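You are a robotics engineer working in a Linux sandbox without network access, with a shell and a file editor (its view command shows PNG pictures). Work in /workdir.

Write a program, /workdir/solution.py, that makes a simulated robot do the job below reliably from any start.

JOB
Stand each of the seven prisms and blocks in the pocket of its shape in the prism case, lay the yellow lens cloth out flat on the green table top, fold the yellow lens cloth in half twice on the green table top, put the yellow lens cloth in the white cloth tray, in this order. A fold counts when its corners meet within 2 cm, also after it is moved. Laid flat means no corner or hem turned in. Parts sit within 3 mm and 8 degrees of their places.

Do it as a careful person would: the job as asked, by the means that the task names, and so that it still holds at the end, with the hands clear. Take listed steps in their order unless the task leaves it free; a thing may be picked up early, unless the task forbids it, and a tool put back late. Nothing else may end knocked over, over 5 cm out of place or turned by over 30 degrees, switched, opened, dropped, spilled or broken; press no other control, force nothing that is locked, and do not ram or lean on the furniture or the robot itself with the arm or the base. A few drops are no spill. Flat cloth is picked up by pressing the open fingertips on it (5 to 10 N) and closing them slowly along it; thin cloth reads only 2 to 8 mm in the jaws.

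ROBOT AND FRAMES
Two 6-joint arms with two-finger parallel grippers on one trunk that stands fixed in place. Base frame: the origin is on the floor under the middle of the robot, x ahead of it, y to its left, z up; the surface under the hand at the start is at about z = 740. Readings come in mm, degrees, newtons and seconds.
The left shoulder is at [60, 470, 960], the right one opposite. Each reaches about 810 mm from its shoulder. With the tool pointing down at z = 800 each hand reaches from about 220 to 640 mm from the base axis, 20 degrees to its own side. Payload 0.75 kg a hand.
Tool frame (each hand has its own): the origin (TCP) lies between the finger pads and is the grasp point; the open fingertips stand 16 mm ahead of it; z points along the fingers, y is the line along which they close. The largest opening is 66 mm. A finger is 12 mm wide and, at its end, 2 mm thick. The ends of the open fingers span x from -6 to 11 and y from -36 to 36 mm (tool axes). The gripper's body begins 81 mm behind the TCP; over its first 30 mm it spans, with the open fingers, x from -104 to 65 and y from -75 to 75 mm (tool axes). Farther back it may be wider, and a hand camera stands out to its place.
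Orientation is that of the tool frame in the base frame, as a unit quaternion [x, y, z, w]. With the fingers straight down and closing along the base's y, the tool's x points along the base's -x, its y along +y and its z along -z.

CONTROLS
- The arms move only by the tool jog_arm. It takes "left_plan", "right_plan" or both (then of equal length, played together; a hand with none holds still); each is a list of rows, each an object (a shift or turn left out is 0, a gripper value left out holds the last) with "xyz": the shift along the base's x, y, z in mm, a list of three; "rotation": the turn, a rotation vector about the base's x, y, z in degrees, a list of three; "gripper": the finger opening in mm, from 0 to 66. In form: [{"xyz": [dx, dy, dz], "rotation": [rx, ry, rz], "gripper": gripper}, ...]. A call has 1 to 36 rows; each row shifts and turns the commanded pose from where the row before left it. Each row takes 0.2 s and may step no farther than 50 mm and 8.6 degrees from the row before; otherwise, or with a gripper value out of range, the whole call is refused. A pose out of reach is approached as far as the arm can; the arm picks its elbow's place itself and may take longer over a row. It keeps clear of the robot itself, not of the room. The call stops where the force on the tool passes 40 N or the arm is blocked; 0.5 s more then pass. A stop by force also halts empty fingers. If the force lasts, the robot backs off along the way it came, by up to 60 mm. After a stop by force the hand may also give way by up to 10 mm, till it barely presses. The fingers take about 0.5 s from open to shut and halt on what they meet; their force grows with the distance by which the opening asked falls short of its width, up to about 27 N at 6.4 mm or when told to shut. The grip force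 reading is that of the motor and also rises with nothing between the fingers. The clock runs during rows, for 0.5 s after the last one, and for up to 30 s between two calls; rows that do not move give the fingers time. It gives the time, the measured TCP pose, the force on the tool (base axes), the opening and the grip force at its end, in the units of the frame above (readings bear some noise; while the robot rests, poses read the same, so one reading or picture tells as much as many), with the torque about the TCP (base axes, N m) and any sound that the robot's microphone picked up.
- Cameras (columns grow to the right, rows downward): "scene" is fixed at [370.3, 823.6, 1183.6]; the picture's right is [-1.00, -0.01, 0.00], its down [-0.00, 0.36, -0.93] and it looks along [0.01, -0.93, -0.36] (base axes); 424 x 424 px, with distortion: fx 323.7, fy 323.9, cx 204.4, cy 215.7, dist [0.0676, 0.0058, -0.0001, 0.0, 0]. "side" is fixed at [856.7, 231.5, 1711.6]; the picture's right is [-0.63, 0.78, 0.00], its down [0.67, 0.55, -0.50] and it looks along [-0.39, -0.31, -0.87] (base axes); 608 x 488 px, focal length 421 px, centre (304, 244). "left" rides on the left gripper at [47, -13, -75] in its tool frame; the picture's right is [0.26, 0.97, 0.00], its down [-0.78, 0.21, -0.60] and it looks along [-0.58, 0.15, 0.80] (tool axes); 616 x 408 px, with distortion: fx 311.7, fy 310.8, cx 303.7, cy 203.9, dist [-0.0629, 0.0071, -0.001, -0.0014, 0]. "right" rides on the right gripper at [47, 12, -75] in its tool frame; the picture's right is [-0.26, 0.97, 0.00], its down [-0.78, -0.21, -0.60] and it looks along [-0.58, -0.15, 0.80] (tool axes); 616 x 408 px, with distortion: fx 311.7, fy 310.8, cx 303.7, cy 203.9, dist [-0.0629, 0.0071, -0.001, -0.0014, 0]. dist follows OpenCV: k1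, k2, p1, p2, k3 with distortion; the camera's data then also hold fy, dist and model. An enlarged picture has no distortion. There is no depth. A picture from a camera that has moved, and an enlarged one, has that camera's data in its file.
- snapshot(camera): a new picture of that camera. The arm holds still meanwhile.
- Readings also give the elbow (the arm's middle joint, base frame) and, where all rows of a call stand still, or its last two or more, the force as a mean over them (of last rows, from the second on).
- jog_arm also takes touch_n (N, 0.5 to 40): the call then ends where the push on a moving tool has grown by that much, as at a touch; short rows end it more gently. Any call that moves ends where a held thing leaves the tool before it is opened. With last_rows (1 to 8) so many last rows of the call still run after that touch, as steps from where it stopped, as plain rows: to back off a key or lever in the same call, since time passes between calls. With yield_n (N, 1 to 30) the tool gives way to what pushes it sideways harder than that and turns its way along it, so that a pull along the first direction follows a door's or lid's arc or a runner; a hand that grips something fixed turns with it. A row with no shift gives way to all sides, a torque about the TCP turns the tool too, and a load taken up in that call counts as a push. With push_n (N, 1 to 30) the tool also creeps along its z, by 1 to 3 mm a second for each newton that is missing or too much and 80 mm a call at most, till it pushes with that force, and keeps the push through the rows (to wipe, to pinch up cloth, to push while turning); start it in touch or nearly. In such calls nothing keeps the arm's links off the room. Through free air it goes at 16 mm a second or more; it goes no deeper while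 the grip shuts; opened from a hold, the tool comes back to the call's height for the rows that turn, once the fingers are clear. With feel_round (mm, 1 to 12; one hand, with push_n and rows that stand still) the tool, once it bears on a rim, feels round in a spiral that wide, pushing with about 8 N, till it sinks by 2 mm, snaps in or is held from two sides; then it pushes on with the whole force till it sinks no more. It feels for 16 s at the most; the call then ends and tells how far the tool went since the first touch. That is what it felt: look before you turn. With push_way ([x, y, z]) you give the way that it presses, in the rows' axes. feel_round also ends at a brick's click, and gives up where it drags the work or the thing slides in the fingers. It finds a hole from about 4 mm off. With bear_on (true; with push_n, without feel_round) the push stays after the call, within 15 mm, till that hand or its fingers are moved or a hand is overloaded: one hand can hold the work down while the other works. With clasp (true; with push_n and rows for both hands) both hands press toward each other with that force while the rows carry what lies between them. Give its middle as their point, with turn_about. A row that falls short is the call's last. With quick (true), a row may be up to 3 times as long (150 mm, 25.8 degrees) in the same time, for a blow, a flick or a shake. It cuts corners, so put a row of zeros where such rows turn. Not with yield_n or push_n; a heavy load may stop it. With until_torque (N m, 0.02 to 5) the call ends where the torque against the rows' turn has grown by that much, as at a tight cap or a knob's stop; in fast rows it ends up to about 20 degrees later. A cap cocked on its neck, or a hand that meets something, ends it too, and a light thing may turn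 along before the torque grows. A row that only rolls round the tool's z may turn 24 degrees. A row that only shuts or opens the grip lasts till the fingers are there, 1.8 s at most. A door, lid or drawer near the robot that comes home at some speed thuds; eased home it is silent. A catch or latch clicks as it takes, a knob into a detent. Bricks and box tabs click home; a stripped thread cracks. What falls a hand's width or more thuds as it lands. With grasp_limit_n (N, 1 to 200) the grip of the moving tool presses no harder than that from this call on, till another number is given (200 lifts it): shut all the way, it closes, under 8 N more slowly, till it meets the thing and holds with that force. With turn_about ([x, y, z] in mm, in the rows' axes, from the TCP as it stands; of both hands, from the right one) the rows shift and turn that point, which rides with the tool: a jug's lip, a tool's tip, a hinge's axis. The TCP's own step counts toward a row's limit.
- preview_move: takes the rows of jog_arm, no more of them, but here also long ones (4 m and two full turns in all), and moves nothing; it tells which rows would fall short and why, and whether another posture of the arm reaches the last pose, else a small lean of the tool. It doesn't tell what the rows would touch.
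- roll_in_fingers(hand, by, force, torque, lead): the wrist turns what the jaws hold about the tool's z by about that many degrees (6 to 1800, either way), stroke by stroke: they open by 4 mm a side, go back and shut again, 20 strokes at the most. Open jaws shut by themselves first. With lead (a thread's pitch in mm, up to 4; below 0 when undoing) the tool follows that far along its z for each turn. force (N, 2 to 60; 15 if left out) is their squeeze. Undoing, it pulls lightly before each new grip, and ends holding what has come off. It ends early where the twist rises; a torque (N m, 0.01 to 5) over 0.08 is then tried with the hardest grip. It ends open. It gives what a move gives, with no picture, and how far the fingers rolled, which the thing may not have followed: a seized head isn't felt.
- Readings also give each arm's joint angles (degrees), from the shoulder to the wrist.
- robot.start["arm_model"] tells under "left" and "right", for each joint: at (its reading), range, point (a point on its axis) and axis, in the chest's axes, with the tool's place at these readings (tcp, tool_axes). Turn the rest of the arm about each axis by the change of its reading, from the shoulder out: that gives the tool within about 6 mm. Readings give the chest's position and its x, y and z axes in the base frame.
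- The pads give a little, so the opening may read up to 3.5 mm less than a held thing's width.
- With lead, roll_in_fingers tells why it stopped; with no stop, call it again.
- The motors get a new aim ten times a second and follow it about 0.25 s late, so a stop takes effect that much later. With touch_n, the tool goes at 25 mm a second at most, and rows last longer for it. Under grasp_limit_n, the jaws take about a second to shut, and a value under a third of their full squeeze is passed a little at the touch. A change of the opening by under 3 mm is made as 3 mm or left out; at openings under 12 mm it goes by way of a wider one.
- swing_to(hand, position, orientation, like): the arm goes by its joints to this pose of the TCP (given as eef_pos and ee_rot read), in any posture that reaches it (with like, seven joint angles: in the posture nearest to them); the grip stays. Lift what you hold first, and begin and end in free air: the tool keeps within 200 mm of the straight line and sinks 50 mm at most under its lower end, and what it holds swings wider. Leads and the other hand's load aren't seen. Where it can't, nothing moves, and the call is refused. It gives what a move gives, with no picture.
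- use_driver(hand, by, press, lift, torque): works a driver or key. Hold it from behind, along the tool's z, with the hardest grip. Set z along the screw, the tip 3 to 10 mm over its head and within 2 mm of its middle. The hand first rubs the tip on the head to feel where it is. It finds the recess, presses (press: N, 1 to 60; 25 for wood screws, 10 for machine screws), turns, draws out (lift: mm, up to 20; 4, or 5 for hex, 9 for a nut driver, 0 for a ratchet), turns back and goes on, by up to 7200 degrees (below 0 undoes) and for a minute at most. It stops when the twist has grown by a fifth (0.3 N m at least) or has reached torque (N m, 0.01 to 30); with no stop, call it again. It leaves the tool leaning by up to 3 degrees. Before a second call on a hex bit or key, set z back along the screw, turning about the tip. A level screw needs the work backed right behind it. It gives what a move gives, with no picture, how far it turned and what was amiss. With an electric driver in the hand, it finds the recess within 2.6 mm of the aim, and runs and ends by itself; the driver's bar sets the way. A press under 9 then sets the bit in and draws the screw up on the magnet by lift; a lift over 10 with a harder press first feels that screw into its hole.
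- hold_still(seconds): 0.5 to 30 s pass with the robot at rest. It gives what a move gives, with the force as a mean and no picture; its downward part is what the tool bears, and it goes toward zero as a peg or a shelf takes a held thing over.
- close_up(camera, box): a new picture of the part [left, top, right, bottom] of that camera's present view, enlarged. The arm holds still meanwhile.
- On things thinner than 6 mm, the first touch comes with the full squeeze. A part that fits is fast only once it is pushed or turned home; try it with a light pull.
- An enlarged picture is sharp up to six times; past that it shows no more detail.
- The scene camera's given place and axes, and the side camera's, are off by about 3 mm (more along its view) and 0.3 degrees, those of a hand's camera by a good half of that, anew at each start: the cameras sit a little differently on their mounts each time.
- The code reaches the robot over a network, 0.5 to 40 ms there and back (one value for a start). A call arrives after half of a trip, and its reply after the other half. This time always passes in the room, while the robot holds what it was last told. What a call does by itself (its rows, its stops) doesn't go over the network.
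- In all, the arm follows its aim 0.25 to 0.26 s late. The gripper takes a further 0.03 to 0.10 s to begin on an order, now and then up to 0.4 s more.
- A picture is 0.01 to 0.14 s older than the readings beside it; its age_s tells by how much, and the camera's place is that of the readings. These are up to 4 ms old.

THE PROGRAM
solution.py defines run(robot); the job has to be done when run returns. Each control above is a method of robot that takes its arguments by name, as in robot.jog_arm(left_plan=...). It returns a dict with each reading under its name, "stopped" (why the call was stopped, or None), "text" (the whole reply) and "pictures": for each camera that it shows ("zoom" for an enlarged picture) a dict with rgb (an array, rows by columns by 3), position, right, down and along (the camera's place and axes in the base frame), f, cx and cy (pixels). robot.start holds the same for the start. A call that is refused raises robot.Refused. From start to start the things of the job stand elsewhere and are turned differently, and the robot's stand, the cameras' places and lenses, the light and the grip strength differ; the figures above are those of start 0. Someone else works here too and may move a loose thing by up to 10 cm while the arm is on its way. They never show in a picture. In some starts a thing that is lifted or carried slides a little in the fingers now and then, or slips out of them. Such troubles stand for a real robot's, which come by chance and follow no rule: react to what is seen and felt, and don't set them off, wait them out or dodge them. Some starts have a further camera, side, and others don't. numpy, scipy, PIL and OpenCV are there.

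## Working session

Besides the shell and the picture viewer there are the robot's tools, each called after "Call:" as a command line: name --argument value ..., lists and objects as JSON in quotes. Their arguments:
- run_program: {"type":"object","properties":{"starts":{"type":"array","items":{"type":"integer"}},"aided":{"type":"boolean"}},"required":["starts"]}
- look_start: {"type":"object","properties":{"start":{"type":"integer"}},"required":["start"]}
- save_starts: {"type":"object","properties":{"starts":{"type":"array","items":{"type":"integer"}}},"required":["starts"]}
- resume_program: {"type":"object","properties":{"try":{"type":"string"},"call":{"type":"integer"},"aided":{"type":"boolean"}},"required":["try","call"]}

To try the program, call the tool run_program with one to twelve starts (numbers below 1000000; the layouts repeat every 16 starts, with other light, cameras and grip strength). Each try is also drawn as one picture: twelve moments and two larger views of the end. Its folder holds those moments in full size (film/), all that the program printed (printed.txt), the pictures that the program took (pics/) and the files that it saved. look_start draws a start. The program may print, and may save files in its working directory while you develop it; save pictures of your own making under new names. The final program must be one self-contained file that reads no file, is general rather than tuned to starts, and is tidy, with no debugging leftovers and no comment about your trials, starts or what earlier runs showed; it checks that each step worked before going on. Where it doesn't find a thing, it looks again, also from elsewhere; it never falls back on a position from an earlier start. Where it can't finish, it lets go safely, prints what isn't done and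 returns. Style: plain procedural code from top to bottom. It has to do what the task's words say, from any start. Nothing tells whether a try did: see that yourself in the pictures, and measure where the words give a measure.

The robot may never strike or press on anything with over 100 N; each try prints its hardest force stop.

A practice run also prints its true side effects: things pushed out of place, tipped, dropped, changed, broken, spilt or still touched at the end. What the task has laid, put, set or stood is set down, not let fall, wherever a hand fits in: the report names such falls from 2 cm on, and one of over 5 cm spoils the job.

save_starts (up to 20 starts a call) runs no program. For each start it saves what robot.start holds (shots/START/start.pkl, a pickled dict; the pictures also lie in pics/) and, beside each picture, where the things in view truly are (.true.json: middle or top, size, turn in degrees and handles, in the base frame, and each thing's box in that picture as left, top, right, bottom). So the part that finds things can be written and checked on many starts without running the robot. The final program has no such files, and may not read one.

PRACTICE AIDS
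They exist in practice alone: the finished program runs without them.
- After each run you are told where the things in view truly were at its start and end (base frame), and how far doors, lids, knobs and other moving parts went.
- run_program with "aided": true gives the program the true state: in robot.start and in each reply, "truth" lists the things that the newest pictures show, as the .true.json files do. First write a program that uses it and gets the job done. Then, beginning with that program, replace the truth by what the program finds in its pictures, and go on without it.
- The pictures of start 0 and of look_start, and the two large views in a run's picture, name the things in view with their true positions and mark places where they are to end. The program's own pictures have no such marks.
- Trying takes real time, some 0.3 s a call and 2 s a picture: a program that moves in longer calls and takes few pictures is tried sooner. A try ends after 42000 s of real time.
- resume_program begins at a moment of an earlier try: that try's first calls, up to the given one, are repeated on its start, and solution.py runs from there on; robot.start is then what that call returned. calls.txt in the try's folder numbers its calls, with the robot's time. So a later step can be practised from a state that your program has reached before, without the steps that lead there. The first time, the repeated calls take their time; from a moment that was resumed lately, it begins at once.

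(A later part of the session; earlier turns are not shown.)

```bash
cd /workdir && cat src/20_move.py src/30_see.py
```

```text
# ---------------------------------------------------------------- moving the arms

# A joint rests short of its command: its weight sags it, and friction holds it anywhere in a band.
# An arm's "slack" tells where in that band each joint is, from -1 to 1.
SAG = np.array([0.0, 0.17, 0.125, 0.5, 0.6, 0.0])
BAND = np.array([0.15, 0.50, 0.48, 0.12, 0.20, 0.15])
BAND_PER_LOAD = np.array([0.0, 0.09, 0.0, 0.0, 0.0, 0.0])


def friction_band(hand, q):
    return BAND + BAND_PER_LOAD * np.abs(gravity_load(hand, q))


def command_for(hand, q, slack):
    return q - SAG * gravity_load(hand, q) + slack * friction_band(hand, q)


def take_readings(reply, commands=None):
    """Note a reply; `commands` holds the last joint command of each hand that was moved."""
    world["readings"] = reply
    for hand in HANDS:
        arm = world[hand]
        q = read_joints(hand, reply)
        if commands and hand in commands:
            slack = (commands[hand] - command_for(hand, q, 0.0)) / friction_band(hand, q)
            arm["slack"] = np.clip(slack, -1.0, 1.0)
        arm["q"] = q
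    return reply


def rows_along(hand, path):
    """The rows that lead the joints through `path`, and the last joint command."""
    arm = world[hand]
    q, slack = arm["q"], arm["slack"]
    command = command_for(hand, q, slack)
    pose, rows = chain(hand, command)[0], []
    for target in path:
        moving = np.abs(target - q) > 0.03
        slack, q = np.where(moving, np.sign(target - q), slack), np.where(moving, target, q)
        command = command_for(hand, target, slack)
        ahead = chain(hand, command)[0]
        rows.append({"xyz": ahead[0] - pose[0], "rotation": to_rotvec(ahead[1] @ pose[1].T)})
        pose = ahead
    return rows, command


def within_row_limits(rows):
    """Carry what exceeds a row's limits over to the next row."""
    shift, twist, result = np.zeros(3), np.eye(3), []
    for row in rows:
        shift, twist = shift + row["xyz"], to_matrix(row["rotation"]) @ twist
        step = shift * min(1.0, 49.0 / (np.linalg.norm(shift) + 1e-9))
        rotvec = to_rotvec(twist)
        rotvec *= min(1.0, 8.5 / (np.linalg.norm(rotvec) + 1e-9))
        shift, twist = shift - step, twist @ to_matrix(-rotvec)
        result.append(dict(row, xyz=step.tolist(), rotation=rotvec.tolist()))
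    return result


def follow(paths, grips=None, **options):
    """Lead one or both hands through joint paths of equal length; `grips` gives openings row by row."""
    count = len(next(iter(paths.values())))
    for first in range(0, count, 36):
        plans, commands = {}, {}
        for hand, path in paths.items():
            rows, commands[hand] = rows_along(hand, path[first:first + 36])
            for row, grip in zip(rows, (grips or {}).get(hand, [])[first:first + 36]):
                row["gripper"] = float(np.clip(grip, 0.0, 66.0))
            plans[hand + "_plan"] = within_row_limits(rows)
        reply = take_readings(world["robot"].jog_arm(**plans, **options), commands)
        if reply["stopped"]:
            return False
    return True


def pace(tracks, speed):
    """Rows for dense joint tracks of equal length: at most `speed` mm a row, easing in and out."""
    effort = 0.0
    for hand, track in tracks.items():
        poses = [chain(hand, q)[0] for q in track]
        steps = np.array([gap(a, b) for a, b in zip(poses, poses[1:])])
        swing = np.abs(np.diff(track, axis=0)).max(axis=1)
        effort = np.maximum(effort, np.max([steps[:, 0] / speed, steps[:, 1] / 7.0, swing / 12.0], axis=0))
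    marks = np.r_[0.0, np.cumsum(effort + 1e-9)]
    count = int(np.ceil(marks[-1])) + (2 if marks[-1] > 1.0 else 1 if marks[-1] > 0.3 else 0)
    weights = np.minimum(np.minimum(np.arange(1, count + 1) / 2.0, np.arange(count, 0, -1) / 2.5), 1.0)
    at = np.cumsum(weights) / weights.sum() * marks[-1]
    return {hand: np.array([np.interp(at, marks, joint) for joint in np.array(track).T]).T
            for hand, track in tracks.items()}


def straight_track(hand, poses, q=None, steps=8):
    """Joints along straight lines through `poses`, from q on; None where the arm cannot follow them."""
    track = [world[hand]["q"] if q is None else q]
    for goal in poses:
        origin = tool_at(hand, track[-1])
        for t in np.arange(1, steps + 1) / steps:
            ahead = joints_for(hand, blend(origin, goal, t), track[-1], margin=0.5)
            if ahead is None or np.abs(ahead - track[-1]).max() > 60.0:
                return None
            track.append(ahead)
    return np.array(track)


def move(goals, speed=30.0, grips=None, **options):
    """Move hands in straight lines through their lists of poses. Tells whether they got through."""
    tracks = {hand: straight_track(hand, poses) for hand, poses in goals.items()}
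    if any(track is None for track in tracks.values()):
        return False
    return follow(pace(tracks, speed), {hand: [grip] for hand, grip in (grips or {}).items()}, **options)


def settle(goals, tolerance=1.0, tries=3):
    """Bring hands to their poses, correcting until they are within `tolerance`."""
    for _ in range(tries):
        off = {hand: [pose] for hand, pose in goals.items()
               if np.max(np.array(gap(tool(hand), pose)) / [1.0, 0.6]) > tolerance}
        if not off or not move(off, speed=15.0):
            break
    return all(gap(tool(hand), pose)[0] < 3.0 * tolerance for hand, pose in goals.items())


def set_grips(grips, rows=1, **options):
    """Open or shut fingers, evenly over some rows, with the arms at rest."""
    plans = {hand + "_plan": [{"gripper": float(np.clip(g, 0.0, 66.0))}
                              for g in np.linspace(opening(hand), grip, rows + 1)[1:]]
             for hand, grip in grips.items()}
    return take_readings(world["robot"].jog_arm(**plans, **options))


# A finger's sections in the tool frame: z, least and greatest x, and its inner and outer y from the pad.
FINGER = np.array([[-75.0, -25, 23, 5, 28], [-51, -36, 27, 4, 28], [-34, -29, 13, 3, 24], [16, -7, 5.5, 0, 2.5]])
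# The rest of the hand as boxes (middle and half size): rail, camera, housing and wrist.
BODY = np.array([[[0, 0, -95], [33, 77, 16]], [[42, 0, -89], [23, 25, 11]],
                 [[-75, 0, -118], [40, 27, 22]], [[0, 0, -175], [42, 45, 65]]], float)


def box_corners(centre, half):
    return np.asarray(centre, float) + np.array(list(itertools.product((-1, 1), repeat=3))) * half


def finger_corners(section, gape, side):
    z, x_low, x_high, y_in, y_out = section
    return np.array([[x, side * (gape / 2 + y), z] for x in (x_low, x_high) for y in (y_in, y_out)])


BODY_CORNERS = np.concatenate([box_corners(*box) for box in BODY])


def lowest_point(pose, gape=66.0, load=()):
    """Height of the lowest point of the hand and of the points `load` (tool frame) that it carries."""
    fingers = [finger_corners(section, gape, side) for section in FINGER for side in (-1, 1)]
    return apply(pose, np.concatenate([BODY_CORNERS, *fingers, np.reshape(load, (-1, 3))]))[:, 2].min()


def clearance(pose, gape, points):
    """Distance from the hand, with the space between its fingers, to the nearest of some points."""
    local = apply(inverse(pose), np.reshape(points, (-1, 3)))
    x, y, z = local.T
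    x_low, x_high, _, y_out = (np.interp(z, FINGER[:, 0], column) for column in FINGER[:, 1:].T)
    beyond = [np.c_[np.maximum(x_low - x, x - x_high), np.abs(y) - gape / 2 - y_out, np.abs(z + 30.0) - 46.0]]
    beyond += [np.abs(local - middle) - half for middle, half in BODY]
    return min(np.linalg.norm(part.clip(0), axis=1).min(initial=np.inf) for part in beyond)


def swing_track(hand, goal, floor, load):
    """Joints from here to the joints `goal`, arched to keep the hand above `floor`; a load is kept at that height."""
    track = np.linspace(world[hand]["q"], goal, 25)
    ends = [lowest_point(tool_at(hand, q), load=load) for q in track[[0, -1]]]
    for k, way in enumerate(track[1:-1], 1):
        least = min(floor, ends[0] + 25.0 * k, ends[1] + 25.0 * (24 - k))
        most = max(floor, ends[0] - 10.0 * k, ends[1] - 10.0 * (24 - k)) if len(load) else np.inf
        for _ in range(6):
            pose = tool_at(hand, way)
            height = lowest_point(pose, load=load)
            lack = np.clip(height, least, most) - height
            if abs(lack) < 1.0:
                break
            way[1] -= np.degrees(lack / max(np.linalg.norm((pose[0] - world[hand]["shoulder"])[:2]), 250.0))
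    return track


def swing(hand, goal, floor=TABLE_Z + 70.0, speed=45.0, grip=None, load=()):
    """Take a hand through free air to the joints `goal`. Tells whether it arrived."""
    for _ in range(2):
        follow(pace({hand: swing_track(hand, goal, floor, load)}, speed), None if grip is None else {hand: [grip]})
        if gap(tool(hand), tool_at(hand, goal))[0] < 15.0 and np.abs(world[hand]["q"] - goal).max() < 25.0:
            return True
    return False


# ---------------------------------------------------------------- pictures

def as_view(picture):
    """A picture free of distortion, with its camera's pose and lens."""
    rgb, focal = np.asarray(picture["rgb"]), float(picture["f"])
    centre = np.array([picture["cx"], picture["cy"]]) - 0.5
    if picture.get("dist") is not None:
        lens = np.array([[focal, 0, centre[0]], [0, picture.get("fy", focal), centre[1]], [0, 0, 1.0]])
        plain = np.array([[focal, 0, centre[0]], [0, focal, centre[1]], [0, 0, 1.0]])
        maps = cv2.initUndistortRectifyMap(lens, np.asarray(picture["dist"], float), None, plain,
                                           rgb.shape[1::-1], cv2.CV_32FC1)
        rgb = cv2.remap(rgb, *maps, cv2.INTER_CUBIC, borderMode=cv2.BORDER_REPLICATE)
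    u, _, vt = np.linalg.svd(np.array([picture["right"], picture["down"], picture["along"]], float).T)
    return {"rgb": rgb.astype(np.float32), "focal": focal, "centre": centre,
            "pose": (np.array(picture["position"], float), u @ vt)}


def project(view, points):
    local = (np.asarray(points, float) - view["pose"][0]) @ view["pose"][1]
    return local[..., :2] / np.maximum(local[..., 2:], 1e-3) * view["focal"] + view["centre"]


def on_plane(view, pixels, z):
    """Where the rays through these pixels meet the height z."""
    flat = (np.asarray(pixels, float) - view["centre"]) / view["focal"]
    rays = np.concatenate([flat, np.ones_like(flat[..., :1])], axis=-1) @ view["pose"][1].T
    return view["pose"][0] + rays * (z - view["pose"][0][2]) / np.minimum(rays[..., 2:], -1e-3)


def inside(view, pixels, border=0.0):
    height, width = view["rgb"].shape[:2]
    return np.all((pixels >= border) & (pixels <= np.array([width, height]) - 1 - border), axis=-1)


def sample(image, pixels):
    """Values of an image at a two-dimensional array of pixels; zero outside."""
    pixels = np.clip(pixels, -1e4, 1e4).astype(np.float32)
    return cv2.remap(image.astype(np.float32, copy=False), pixels[..., 0], pixels[..., 1], cv2.INTER_LINEAR)


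def bare_view(camera):
    """What a camera would see now, without taking the picture."""
    view = dict(world["lenses"][camera])
    if camera in HANDS:
        view["pose"] = compose(tool(camera), camera_mount(camera))
    return view


def look(camera, around=None):
    """Take a picture, enlarged on the points `around` if any are given."""
    whole, box = bare_view(camera), None
    if around is not None:
        size, pixels = np.array(whole["rgb"].shape[1::-1]), project(whole, around)
        low, high = np.clip(pixels.min(axis=0), 0, size), np.clip(pixels.max(axis=0), 0, size)
        half = size * max(((high - low) / size).max(), 1 / 6) / 2
        middle = np.clip((low + high) / 2, half, size - half)
        if half[0] < 0.42 * size[0]:
            box = [int(round(v)) for v in np.r_[middle - half, middle + half]]
    if box is None:
        view = as_view(world["robot"].snapshot(camera=camera)["pictures"][camera])
    else:
        view = as_view(world["robot"].close_up(camera=camera, box=box)["pictures"]["zoom"])
    view["camera"] = camera
    if camera in HANDS:
        view.update(pose=whole["pose"], q=world[camera]["q"].copy(), opening=opening(camera))
    return view


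def grid_on(low, high, step, z):
    """Points on a level plane: rows run along y, columns along x."""
    x, y = np.meshgrid(np.arange(low[0], high[0], step), np.arange(low[1], high[1], step))
    return np.stack([x, y, np.full_like(x, z)], axis=-1)


def edge_normals(view, points, tangents):
    """Pixels of points on edges, and the edges' normals in the picture."""
    pixels = project(view, points)
    along = unit(project(view, points + 0.1 * tangents) - pixels)
    return pixels, np.c_[-along[:, 1], along[:, 0]]


def edge_slopes(view, points, normals, pivot):
    """How far points move along their normals, in pixels, for a shift (mm) and turn (degrees) about `pivot`."""
    position, R = view["pose"]
    local = (points - position) @ R
    depth = local[:, 2:]
    per_mm = np.c_[normals, -(normals * local[:, :2]).sum(axis=1, keepdims=True) / depth] @ R.T * view["focal"] / depth
    return np.c_[per_mm, np.radians(np.cross(points - pivot, per_mm))]


def strongest_step(strength, offsets):
    """For each row of edge strengths: the offset of its peak, to a fraction of a pixel, and the peak's height."""
    peak, height = strength.argmax(axis=1), strength.max(axis=1)
    close = np.abs(offsets - offsets[peak][:, None]) < 1.6
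    weight = np.clip(strength - 0.6 * height[:, None], 0, None) * close + 1e-9
    return (weight * offsets).sum(axis=1) / weight.sum(axis=1), height * (peak > 0) * (peak < len(offsets) - 1)


def robust_step(slopes, misses, scale, prior, step=0.0):
    """Least squares that shrugs off misses well beyond `scale`. Gives the step and its information."""
    step = step + np.zeros(slopes.shape[1])
    for width in (3.0, 2.0, 1.4, 1.0, 1.0):
        weight = 1.0 / (1.0 + ((misses - slopes @ step) / (width * scale)) ** 2) ** 2
        information = slopes.T @ (slopes * weight[:, None]) + prior
        step = np.linalg.solve(information, slopes.T @ (weight * misses))
    return step, information


def nudged(pose, step):
    return pose[0] + step[:3], to_matrix(step[3:]) @ pose[1]


def viewpoint(hand, target, distance, direction, pixel=(300, 150), roll=None):
    """Joints that put `target` at that pixel of the hand's camera, seen as nearly as possible from
    `distance` along `direction`. `roll` asks for a heading of the tool. None if there are none."""
    lens, mount, best = world["lenses"][hand], camera_mount(hand), (np.inf, None)
    ray = mount[1] @ unit(np.r_[(np.array(pixel) - lens["centre"]) / lens["focal"], 1.0])
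    away = unit(lifted(target - world[hand]["shoulder"], 0.0))
    for give in (0.0, 0.15, 0.3, 0.5, 0.8, 1.2):
        sight = unit(unit(direction) + give * away)
        base = Rotation.align_vectors([sight], [ray])[0].as_matrix()
        for spin in range(0, 360, 20):
            R = to_matrix(sight * spin) @ base
            pose = (target - sight * distance * (1 + 0.3 * give) - R @ mount[0], R)
            q = posture_for(hand, pose, margin=3.0)
            if q is None or lowest_point(pose) < TABLE_Z + 75.0 or pose[0][0] < 240.0:
                continue
            cost = 200.0 * give + 0.25 * np.abs(q - world[hand]["q"]).max() + 0.1 * abs(q[3])
            cost += 0.0 if roll is None else abs(wrap(heading(R[:, 1]) - 90.0 - roll))
            best = min(best, (cost, q), key=lambda option: option[0])
    return best[1]
```

```bash
cd /workdir && cat src/40_case.py src/45_calibrate.py src/50_prisms.py
```

```text
# ---------------------------------------------------------------- the prisms' shapes and the case

def arc(radius, first, last, count):
    return np.array([bearing(a)[:2] * radius for a in np.linspace(first, last, count)])


# End faces, counter-clockwise about the middle of their bounding box, as they lie in the case.
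OUTLINES = {
    "triangular prism": np.array([[-20, -17.32], [20, -17.32], [0, 17.32]]),
    "half round block": arc(27, 0, 180, 13) - [0, 13.5],
    "right angle prism": np.array([[-18.0, -18], [18, -18], [-18, 18]]),
    "oblong block": np.array([[-11.0, -23], [11, -23], [11, 23], [-11, 23]]),
    "round rod lens": arc(13, 0, 345, 24),
    "splitter cube": np.array([[-12.5, -12.5], [12.5, -12.5], [12.5, 12.5], [-12.5, 12.5]]),
    "trapezoid prism": np.array([[-26.0, -10], [26, -10], [12, 10], [-12, 10]]),
}
POCKETS = {
    "triangular prism": (-88.0, 37.77), "half round block": (-5.0, 37.5), "right angle prism": (86.0, 36.0),
    "oblong block": (-94.0, -36.0), "round rod lens": (-40.0, -34.0), "splitter cube": (17.0, -34.0),
    "trapezoid prism": (85.0, -34.0),
}
PERIODS = {"triangular prism": 120, "oblong block": 180, "splitter cube": 90, "round rod lens": 15}
PRISM_LENGTH, POCKET_PLAY, POCKET_DEPTH = 30.0, 0.9, 10.0
FOAM_Z = TABLE_Z + 17.0
FOAM = np.array([[-120.0, -70], [120, -70], [120, 70], [-120, 70]])
CASE_HALF = np.array([127.0, 77.0, 1.0])


def grown(outline, by):
    edges = unit(np.roll(outline, -1, axis=0) - outline)
    out = np.c_[edges[:, 1], -edges[:, 0]]
    before = np.roll(out, 1, axis=0)
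    return outline + by * (out + before) / (1 + (out * before).sum(axis=1, keepdims=True))


def along_outline(outline, spacing, inset):
    """Points and tangents along the sides of a level outline, keeping off its corners."""
    points, tangents = [], []
    for a, b in zip(outline, np.roll(outline, -1, axis=0)):
        length = np.linalg.norm(b - a)
        for s in np.linspace(inset, length - inset, int(length / spacing)) if length > 9 else [length / 2]:
            points.append(lifted(a + (b - a) * s / length, 0.0))
            tangents.append(lifted((b - a) / length, 0.0))
    return np.array(points), np.array(tangents)


def pocket_outline(name):
    return grown(OUTLINES[name], POCKET_PLAY) + POCKETS[name]


def foam_mask(rgb):
    r, g, b = np.moveaxis(cv2.GaussianBlur(rgb, (0, 0), 1.0), -1, 0)
    return (b > 1.12 * g) & (b > 1.12 * r) & (b > 24) & (r > 0.36 * b)


def red_mask(rgb):
    r, g, b = np.moveaxis(cv2.GaussianBlur(rgb, (0, 0), 1.0), -1, 0)
    return (r > 1.45 * g) & (r > 1.4 * b) & (r > 35) & (g < 1.5 * b)


def find_case(view):
    """A rough pose of the case in a picture, by matching its pattern on the foam's plane; None if absent."""
    step, half = 3.0, 50
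    foam, red = foam_mask(view["rgb"]), red_mask(view["rgb"])
    if foam.sum() < 300:
        return None
    grid = grid_on((100, -700), (1100, 1100), step, FOAM_Z)
    pixels = project(view, grid)
    bright = sample(view["rgb"].mean(axis=2), pixels) > 70
    foam, red = sample(foam, pixels), sample(red, pixels)
    evidence = (foam - red - 0.5 * bright * (1 - foam) * (1 - red)).astype(np.float32)
    density = cv2.blur(foam, (31, 31)) * np.sqrt(cv2.blur(red, (61, 61)).clip(1e-4))
    row, column = np.clip(np.unravel_index(density.argmax(), density.shape), 95, np.array(density.shape) - 96)
    window, best = evidence[row - 95:row + 96, column - 95:column + 96], (0.0, None)
    for yaw in range(0, 360, 4):
        pattern = np.zeros((2 * half + 1, 2 * half + 1), np.float32)
        for outline, value in [(grown(FOAM, 18), -1), (FOAM, 1)] + [(pocket_outline(n), -3) for n in POCKETS]:
            corners = (outline @ turn(2, yaw)[:2, :2].T / step + half) * 16
            cv2.fillPoly(pattern, [corners.round().astype(np.int32)], value, shift=4)
        _, score, _, (x, y) = cv2.minMaxLoc(cv2.matchTemplate(window, pattern, cv2.TM_CCORR))
        if score > best[0]:
            best = (score, (grid[row - 95 + y + half, column - 95 + x + half], turn(2, yaw)))
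    return best[1] if best[0] > 1000 else None


def track_case(view, pose, reach, hidden, spread=(7.0,) * 6, pivot=(0.0, 0.0)):
    """Fit the case to the foam's edges, searching up to `reach` mm from `pose`; `spread` tells how far off that
    pose may be at the point `pivot`. Gives the pose, its information and the length of edge that agrees; or None."""
    outlines = [pocket_outline(name) for name in POCKETS] + [grown(FOAM, -0.2)[::-1]]
    points, tangents = (np.concatenate(part) for part in zip(*[along_outline(o, 2.0, 2.0) for o in outlines]))
    points, guess = points - lifted(pivot, 0.0), (apply(pose, lifted(pivot, 0.0)), pose[1])
    blueness = cv2.GaussianBlur(view["rgb"] @ np.float32([-0.36, -0.1, 1.0]), (0, 0), 0.7)
    foam, hidden, pose = foam_mask(view["rgb"]).astype(np.float32), hidden.astype(np.float32), guess
    span = max(reach * view["focal"] / np.linalg.norm(pose[0] - view["pose"][0]), 3.0)
    for span in np.r_[np.geomspace(span, 3.0, 1 + int(np.log2(span / 3.0) * 1.5)), 2.5]:
        spots = apply(pose, points)
        pixels, normals = edge_normals(view, spots, tangents @ pose[1].T)
        offsets = np.arange(-span, span + 0.01, 0.5)
        line = pixels[:, None] + offsets[:, None] * normals[:, None]
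        ahead = normals[:, None]
        outer, inner = sample(blueness, line + ahead), sample(blueness, line - ahead)
        usable = (sample(foam, line + 3 * ahead) > 0.5) & inside(view, line, 3.0) & (sample(hidden, line) < 0.01)
        misses, height = strongest_step((outer - inner) / (sample(blueness, line + 3 * ahead) + 10.0) * usable, offsets)
        seen = height > 0.15
        if seen.sum() < 12:
            return None
        slopes = edge_slopes(view, spots[seen], normals[seen], pose[0])
        back = np.r_[guess[0] - pose[0], to_rotvec(guess[1] @ pose[1].T)]
        step, information = robust_step(slopes, misses[seen] - slopes @ back, max(span / 5.0, 0.7),
                                        np.diag(np.array(spread) ** -2.0), -back)
        pose = nudged(pose, back + step)
    agree = (np.abs(misses[seen] - slopes @ (back + step)) < 0.9).sum()
    return ((apply(pose, -lifted(pivot, 0.0)), pose[1]), information, 2.0 * agree) if agree > 0.6 * seen.sum() else None


# ---------------------------------------------------------------- calibration

def note_sighting(view, fit):
    """Keep the case's pose relative to a hand's camera, with how well it is known."""
    pose, information, _ = fit
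    arm = np.cross(np.eye(3), pose[0] - view["pose"][0]).T * np.radians(1.0)
    lever = np.block([[np.eye(3), arm], [np.zeros((3, 3)), np.eye(3)]])
    spread = np.linalg.inv(information) * 1.0 + lever @ np.diag([0.4 ** 2] * 3 + [0.08 ** 2] * 3) @ lever.T
    world["sightings"].append({
        "hand": view["camera"], "q": view["q"], "load": gravity_load(view["camera"], view["q"]),
        "case": compose(inverse(view["pose"]), pose), "stay": world["stay"],
        "weight": np.linalg.inv(np.linalg.cholesky(spread))})


def calibrate(hands):
    """Fit the arms' calibrations so that all sightings show the case level on the table, in one place
    for each of its stays."""
    sightings = [s for s in world["sightings"] if s["hand"] in hands]
    stays, size = sorted({s["stay"] for s in sightings}), len(CALIBRATION_SPREAD)

    def seen_at(s, calibration):
        hand = s["hand"]
        camera = compose(tool_at(hand, s["q"], calibration, s["load"]), camera_mount(hand, calibration))
        return compose(camera, s["case"])

    def misfit(s, calibration, place):
        position, R = seen_at(s, calibration)
        twist = R @ turn(2, -place[2])
        angles = np.degrees((twist - twist.T)[[2, 0, 1], [1, 2, 0]] / 2)
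        return s["weight"] @ np.r_[position - lifted(place, FOAM_Z), angles]

    firsts = [seen_at(s, world[s["hand"]]["calibration"])
              for s in (next(s for s in sightings if s["stay"] == stay) for stay in stays)]
    x = np.concatenate([world[hand]["calibration"] for hand in hands]
                       + [[p[0], p[1], heading(R[:, 0])] for p, R in firsts])
    prior = np.r_[np.tile(CALIBRATION_SPREAD ** -2.0, len(hands)), np.zeros(3 * len(stays))]
    for _ in range(4):
        information, pull = np.diag(prior + 1e-6), -prior * x
        for s in sightings:
            own = np.r_[hands.index(s["hand"]) * size + np.arange(size),
                        len(hands) * size + 3 * stays.index(s["stay"]) + np.arange(3)]
            r = misfit(s, x[own[:size]], x[own[size:]])
            slopes = np.array([misfit(s, y[:size], y[size:]) - r for y in x[own] + 0.01 * np.eye(size + 3)]).T / 0.01
            s["misfit"] = np.linalg.norm(r)
            trust = min(1.0, 5.0 / s["misfit"])
            information[np.ix_(own, own)] += trust * slopes.T @ slopes
            pull[own] -= trust * slopes.T @ r
        step = np.linalg.solve(information, pull)
        x = x + step
        if np.abs(step).max() < 0.3:
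            break
    for i, hand in enumerate(hands):
        world[hand]["calibration"] = x[i * size:(i + 1) * size]
    world["case"] = (lifted(x[-3:], FOAM_Z), turn(2, x[-1]))


def sight_line(outward, tilt):
    """A direction that looks down, tilted toward a heading."""
    return bearing(outward) * np.sin(np.radians(tilt)) - UP * np.cos(np.radians(tilt))


def level(pose):
    return lifted(pose[0], FOAM_Z), turn(2, heading(pose[1][:, 0]))


def hidden_mask(view, prisms=()):
    """What the fingers, the seated prisms and some other (name, pose) prisms cover in a picture."""
    hidden = finger_mask(view).astype(np.uint8)
    for name, pose in [(name, seat(name)) for name in world["seated"]] + list(prisms):
        pixels = project(view, apply(pose, corners_of(name) * 1.04)).clip(-2e4, 2e4)
        cv2.fillConvexPoly(hidden, cv2.convexHull(pixels.astype(np.int32)), 1)
    return hidden


def sight_case(view, anew=False):
    """Fit the case in a picture, near where it was last seen or else anywhere. None if that fails."""
    fit = None if anew else track_case(view, world["case"], 10.0, hidden_mask(view))
    if fit is None or fit[2] < 300.0:
        rough = find_case(view)
        fit = rough and track_case(view, rough, 12.0, finger_mask(view))
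    return fit if fit and fit[2] > 200.0 else None


def locate_case():
    """Find the case with the fixed cameras or, failing that, with the left hand's. Tells whether it was found."""
    for camera in [c for c in ("side", "scene") if c in world["lenses"]]:
        rough = find_case(look(camera))
        if rough:
            view = look(camera, apply(rough, box_corners([0, 0, 0], CASE_HALF + 15.0)))
            fit = track_case(view, rough, 12.0, finger_mask(view))
            world["case"] = level(fit[0] if fit else rough)
            return True
    for y in (300.0, 50.0, 550.0):
        q = viewpoint("left", np.array([560.0, y, TABLE_Z]), 420.0, sight_line(0.0, 20.0))
        fit = q is not None and swing("left", q, grip=66.0) and sight_case(look("left"), anew=True)
        if fit:
            world["case"] = level(fit[0])
            return True
    return False


# Views of the case for calibration: distance, tilt, and heading and roll away from the arm's own heading.
CALIBRATION_VIEWS = [(300, 20, 0, 0), (260, 30, -70, -60), (330, 10, 0, -80), (260, 50, -20, -10),
                     (260, 30, 70, 60), (330, 10, 0, 80), (220, 20, 0, 0), (300, 45, 40, -40), (300, 45, -40, 50)]


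def calibrate_arm(hand, hands):
    """Look at the case from many sides and fit the calibration of `hands`. Tells whether enough views agree."""
    for distance, tilt, side, roll in CALIBRATION_VIEWS:
        own = [s for s in world["sightings"] if s["hand"] == hand]
        away = world["case"][0] - world[hand]["shoulder"]
        distance += 0.8 * max(0.0, np.linalg.norm(away[:2]) - 600.0)
        q = viewpoint(hand, world["case"][0], distance, sight_line(heading(away) + side, tilt), (300, 170),
                      heading(away) + roll)
        if q is None or not swing(hand, q, grip=66.0):
            continue
        view = look(hand, apply(world["case"], box_corners([0, 0, 0], CASE_HALF + 5.0)) if len(own) > 1 else None)
        fit = sight_case(view, anew=len(own) < 2)
        if fit:
            add_sighting(view, fit, len(own) > 1)
            calibrate(hands)
    return sum(s["hand"] == hand and s["misfit"] < 8.0 for s in world["sightings"]) >= 4


def add_sighting(view, fit, trusted=True):
    """Note a sighting, as that of a new stay if the case is clearly not where it was."""
    shift, twist = gap(level(fit[0]), world["case"])
    if trusted and (shift > 12.0 or twist > 3.0):
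        world["stay"] += 1
    note_sighting(view, fit)


# ---------------------------------------------------------------- seeing the prisms

def corners_of(name):
    return np.array([lifted(xy, z * PRISM_LENGTH / 2) for z in (-1, 1) for xy in OUTLINES[name]])


def side_normals(name):
    edges = unit(np.roll(OUTLINES[name], -1, axis=0) - OUTLINES[name])
    return np.c_[edges[:, 1], -edges[:, 0], np.zeros(len(edges))]


def centroid(name):
    moments = cv2.moments(OUTLINES[name].astype(np.float32))
    return np.array([moments["m10"], moments["m01"], 0.0]) / moments["m00"]


def wire_frame(name, spacing):
    """Points on a prism's edges, with their tangents and the normals of the two faces that meet there."""
    outline, sides, rows = OUTLINES[name], side_normals(name), []
    for k, (a, b) in enumerate(zip(outline, np.roll(outline, -1, axis=0))):
        count = max(1, round(np.linalg.norm(b - a) / spacing))
        for t, end in itertools.product((np.arange(count) + 0.5) / count, (-1, 1)):
            rows.append([lifted(a + t * (b - a), end * PRISM_LENGTH / 2), unit(lifted(b - a, 0)), sides[k], end * UP])
        count = round(PRISM_LENGTH / spacing)
        for t in (np.arange(count) + 0.5) / count - 0.5:
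            rows.append([lifted(a, t * PRISM_LENGTH), UP, sides[k], sides[k - 1]])
    return np.array(rows).transpose(1, 0, 2)


def edges_in_sight(frame, eye):
    """Weights of a wire frame's points as seen from `eye` (one or many): 1 on the outline, less on a crease."""
    points, _, first, second = frame
    facing = [eye @ normal.T > (points * normal).sum(axis=1) for normal in (first, second)]
    return (facing[0] != facing[1]) + 0.6 * (facing[0] & facing[1] & ((first * second).sum(axis=1) < 0.8))


def finger_mask(view):
    mask = np.zeros(view["rgb"].shape[:2], np.uint8)
    if view["camera"] in HANDS:
        hand = compose(view["pose"], inverse(camera_mount(view["camera"])))
        for side, k in itertools.product((-1, 1), range(3)):
            corners = np.concatenate([finger_corners(section, view["opening"], side) for section in FINGER[k:k + 2]])
            pixels = project(view, apply(hand, corners)).clip(-2e4, 2e4)
            cv2.fillConvexPoly(mask, cv2.convexHull(pixels.astype(np.int32)), 1)
        rim = int(view["focal"] / 70) * 2 + 1
        mask = cv2.dilate(mask, np.ones((rim, rim), np.uint8))
    return mask > 0


def table_and_glass(view):
    """Masks of the bare table and of what is paler than it without being as dark as the pad."""
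    r, g, b = np.moveaxis(cv2.GaussianBlur(view["rgb"], (0, 0), 0.8) + 4.0, -1, 0).clip(1.0)
    green, blue = np.log(g * g / (r * b)) / 2, np.log(b / r)
    greenish = (green > 0.06) & (np.abs(blue) < 0.35) & (g > 60)
    if greenish.sum() < 500:
        return np.zeros_like(greenish), np.zeros_like(greenish)
    fade, light = 1 - green / np.median(green[greenish]), g / np.median(g[greenish])
    neutral = np.abs(blue - np.median(blue[greenish])) < 0.25
    glass = neutral & (fade > 0.2) & (fade < 1.4) & ((light > 0.55) | ((fade < 0.8) & (light > 0.3)))
    return neutral & (fade <= 0.2) & (light > 0.3), glass


def share_seen(views, masks, points):
    """For each point: the share of the views that show it in their mask, and how many views show it at all."""
    votes, count = 0.0, 0.0
    for view, mask in zip(views, masks):
        pixels = project(view, points)
        free = ~finger_mask(view)
        votes, count = votes + sample(mask & free, pixels), count + sample(free, pixels)
    return votes / np.maximum(count, 0.5), count


def glass_spots(views, z):
    """Places at the height z where the views agree on a pale thing of a prism's size; the surest first."""
    grid = grid_on((190, -250), (850, 950), 2.0, z)
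    share, count = share_seen(views, [table_and_glass(view)[1] for view in views], grid)
    labels, found = ndimage.label(ndimage.binary_opening((share > 0.62) & (count > 1.5), np.ones((4, 4))))
    blobs = [labels == k + 1 for k in range(found)]
    blobs.sort(key=lambda blob: -share[blob].mean())
    return [grid[blob].mean(axis=0) for blob in blobs if 120 < 4 * blob.sum() < 3200]


def patch_of(view, centre, scale=0.3, half=48.0):
    """The surroundings of a point at `scale` mm a pixel, with the colour gradients that edges are sought in."""
    size = int(2 * half / scale)
    zoom = ((centre - view["pose"][0]) @ view["pose"][1][:, 2]) / scale / view["focal"]
    warp = np.c_[np.eye(2) * zoom, size / 2 - zoom * project(view, centre)]
    rgb = cv2.GaussianBlur(view["rgb"], (0, 0), max(0.9 / zoom, 0.6))
    rgb = cv2.warpAffine(rgb, warp, (size, size), flags=cv2.INTER_CUBIC, borderMode=cv2.BORDER_REPLICATE)
    patch = dict(view, rgb=rgb, focal=view["focal"] * zoom, centre=warp @ np.r_[view["centre"], 1.0], scale=scale)
    patch["clear"] = cv2.warpAffine(np.ones(view["rgb"].shape[:2], np.float32), warp, (size, size)) * ~finger_mask(patch)
    colour = rgb @ np.float32([[0.33, -1.0, -0.7], [0.34, 2.0, 0.0], [0.33, -1.0, 0.7]])
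    gx, gy = cv2.Scharr(colour, -1, 1, 0), cv2.Scharr(colour, -1, 0, 1)
    floor = 3.0 * np.median((gx * gx + gy * gy).sum(axis=2)) ** 0.5 + 8.0
    patch["bias"] = np.dstack([(gx * gx - gy * gy).sum(axis=2), (2 * gx * gy).sum(axis=2)]) / floor ** 2
    return patch


def edge_strength(patch, pixels, normals):
    """How strong an edge with these normals is at rows of pixels; 1 is just clear of the noise."""
    doubled = np.c_[normals[:, 0] ** 2 - normals[:, 1] ** 2, 2 * normals[:, 0] * normals[:, 1]]
    bias = sample(patch["bias"], pixels)
    return np.sqrt(np.maximum(3 * (bias * doubled[:, None]).sum(axis=2) - 2 * np.linalg.norm(bias, axis=2), 0))


def track_prism(patches, name, pose, reach=4.0, stiffness=(0.1, 0.1, 0.1, 0.03, 0.03, 0.03), above=-np.inf):
    """Fit a prism to the edges in some patches, searching up to `reach` mm from `pose` and tied to it with
    a `stiffness`; edges below the height `above` are hidden. Gives its pose and the share of its edges seen."""
    frame, guess = wire_frame(name, 2.0), pose
    spans = np.r_[np.geomspace(reach, 0.8, 2 + int(2.5 * np.log2(reach / 0.8))), 0.8]
    for span in spans:
        slopes, misses, found, expected = [], [], [], 1e-9
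        points, tangents = apply(pose, frame[0]), frame[1] @ pose[1].T
        for patch in patches:
            weight = edges_in_sight(frame, apply(inverse(pose), patch["pose"][0]))
            pixels, normals = edge_normals(patch, points, tangents)
            weight *= sample(patch["clear"], pixels[None])[0] > 0.99
            weight *= np.linalg.norm(np.cross(tangents, unit(points - patch["pose"][0])), axis=1)
            use = (weight > 0.15) & (points[:, 2] > above)
            if not use.any():
                continue
            offsets = np.arange(-span, span + 1e-6, span / 12) / patch["scale"]
            strength = edge_strength(patch, pixels[use, None] + offsets[:, None] * normals[use, None], normals[use])
            miss, height = nearest_peak(strength, offsets, 0.7 * span / patch["scale"])
            trust = np.clip(height, 0, 1) * weight[use]
            slopes.append(edge_slopes(patch, points[use], normals[use], pose[0]) * patch["scale"] * trust[:, None])
            misses.append(np.c_[miss * patch["scale"] * trust, miss * patch["scale"]])
            found.append(trust)
            expected += weight[use].sum()
        if not slopes:
            return pose, 0.0
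        slopes, misses, found = np.concatenate(slopes), np.concatenate(misses), np.concatenate(found)
        back = np.r_[guess[0] - pose[0], to_rotvec(guess[1] @ pose[1].T)]
        step = back + robust_step(slopes, misses[:, 0] - slopes @ back, span / 3.0, np.diag(stiffness) ** 2, -back)[0]
        pose = nudged(pose, step)
    return pose, float((found * np.exp(-(misses[:, 1] / 0.6) ** 2)).sum() / expected)


def nearest_peak(strength, offsets, width):
    """For each row of edge strengths: the offset and height of the peak that is both clear and near."""
    left, middle, right = strength[:, :-2], strength[:, 1:-1], strength[:, 2:]
    merit = np.log1p(middle) * (middle >= left) * (middle > right) * np.exp(-(offsets[1:-1] / width) ** 2 / 2)
    at = np.arange(len(strength)), merit.argmax(axis=1)
    shift = (right[at] - left[at]) / (2 * np.maximum(2 * middle[at] - left[at] - right[at], 1e-6))
    return offsets[1:-1][at[1]] + shift.clip(-1, 1) * (offsets[1] - offsets[0]), middle[at] * (merit[at] > 0)


def ways_to_rest(name):
    """Orientations that a loose prism may have: upright, leaning on a step, or lying on a side."""
    period = PERIODS.get(name, 360)
    leans = [np.eye(3)] + [to_matrix(16.0 * bearing(a)) for a in range(0, 360, 45)]
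    ways = [lean @ turn(2, yaw) for lean in leans for yaw in range(0, period - 5, 10)]
    downs = {round(heading(n)) % period: n for n in side_normals(name)}.values()
    if name == "half round block":
        downs = [bearing(90), bearing(-90)]
    return np.array(ways + [turn(2, yaw) @ np.array([UP, np.cross(UP, down), -down])
                            for down in downs for yaw in range(0, 360, 10)])


def closeness_maps(patch):
    """For eight directions of an edge's normal: how close each pixel is to such an edge."""
    bias = patch["bias"]
    strength = np.linalg.norm(bias, axis=2)
    crest = (strength > 1.0) & (strength > 0.3 * cv2.dilate(strength, np.ones((5, 5))))
    angle = np.degrees(np.arctan2(bias[..., 1], bias[..., 0])) / 2
    maps = []
    for k in range(8):
        edges = (crest & (np.abs(wrap(angle - 22.5 * k, 180.0)) < 18.0)).astype(np.uint8)
        _, labels, stats, _ = cv2.connectedComponentsWithStats(edges)
        edges &= stats[labels, cv2.CC_STAT_AREA] >= 8
        distance = cv2.distanceTransform(1 - edges, cv2.DIST_L2, 3) * patch["scale"]
        maps.append(np.where(patch["clear"] > 0.99, np.exp(-(distance.clip(0, 20) / 2.2) ** 2), 0.4))
    return np.array(maps, np.float32)


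def identify(views, spot, names, floor=TABLE_Z):
    """Which of the named prisms rests near `spot`, and how. Gives (share of edges seen, name, pose)."""
    patches = [patch_of(view, spot) for view in views]
    maps = [closeness_maps(patch) for patch in patches]
    shifts = np.array(list(itertools.product(np.arange(-6, 7, 3.0), np.arange(-6, 7, 3.0), (0.5, 3.0, 5.5))))
    guesses = []
    for name in names:
        frame, ways = wire_frame(name, 6.0), ways_to_rest(name)
        origins = spot - ways @ centroid(name)
        origins[:, 2] = floor - (ways @ corners_of(name).T)[:, 2].min(axis=1)
        points = origins[:, None] + frame[0] @ ways.transpose(0, 2, 1)
        tangents = frame[1] @ ways.transpose(0, 2, 1)
        total, weights = 0.0, 0.0
        for patch, closeness in zip(patches, maps):
            size = closeness.shape[1]
            weight = edges_in_sight(frame, np.einsum("wji,wj->wi", ways, patch["pose"][0] - origins))
            pixels = project(patch, points)
            along = project(patch, points + tangents) - pixels
            layer = np.round(np.degrees(np.arctan2(along[..., 0], -along[..., 1])) / 22.5).astype(int) % 8
            cells = (layer * size + pixels[..., 1].round().astype(int)) * size + pixels[..., 0].round().astype(int)
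            moves = (project(patch, spot + shifts) - project(patch, spot)).round().astype(int) @ [1, size]
            total += np.array([(closeness.take(cells + m, mode="clip") * weight).sum(axis=1) for m in moves]).T
            weights += weight.sum(axis=1, keepdims=True)
        score = total / weights
        for _ in range(3):
            way, shift = np.unravel_index(score.argmax(), score.shape)
            guesses.append((score.max(), name, (origins[way] + shifts[shift], ways[way])))
            score[(ways * ways[way]).sum(axis=(1, 2)) > 2.8] = 0.0
    guesses.sort(key=lambda guess: -guess[0])
    fits = [(name, *track_prism(patches, name, pose, 4.5)) for _, name, pose in guesses[:8]]
    name, pose, share = max(fits, key=lambda fit: fit[2])
    return share, name, pose
```

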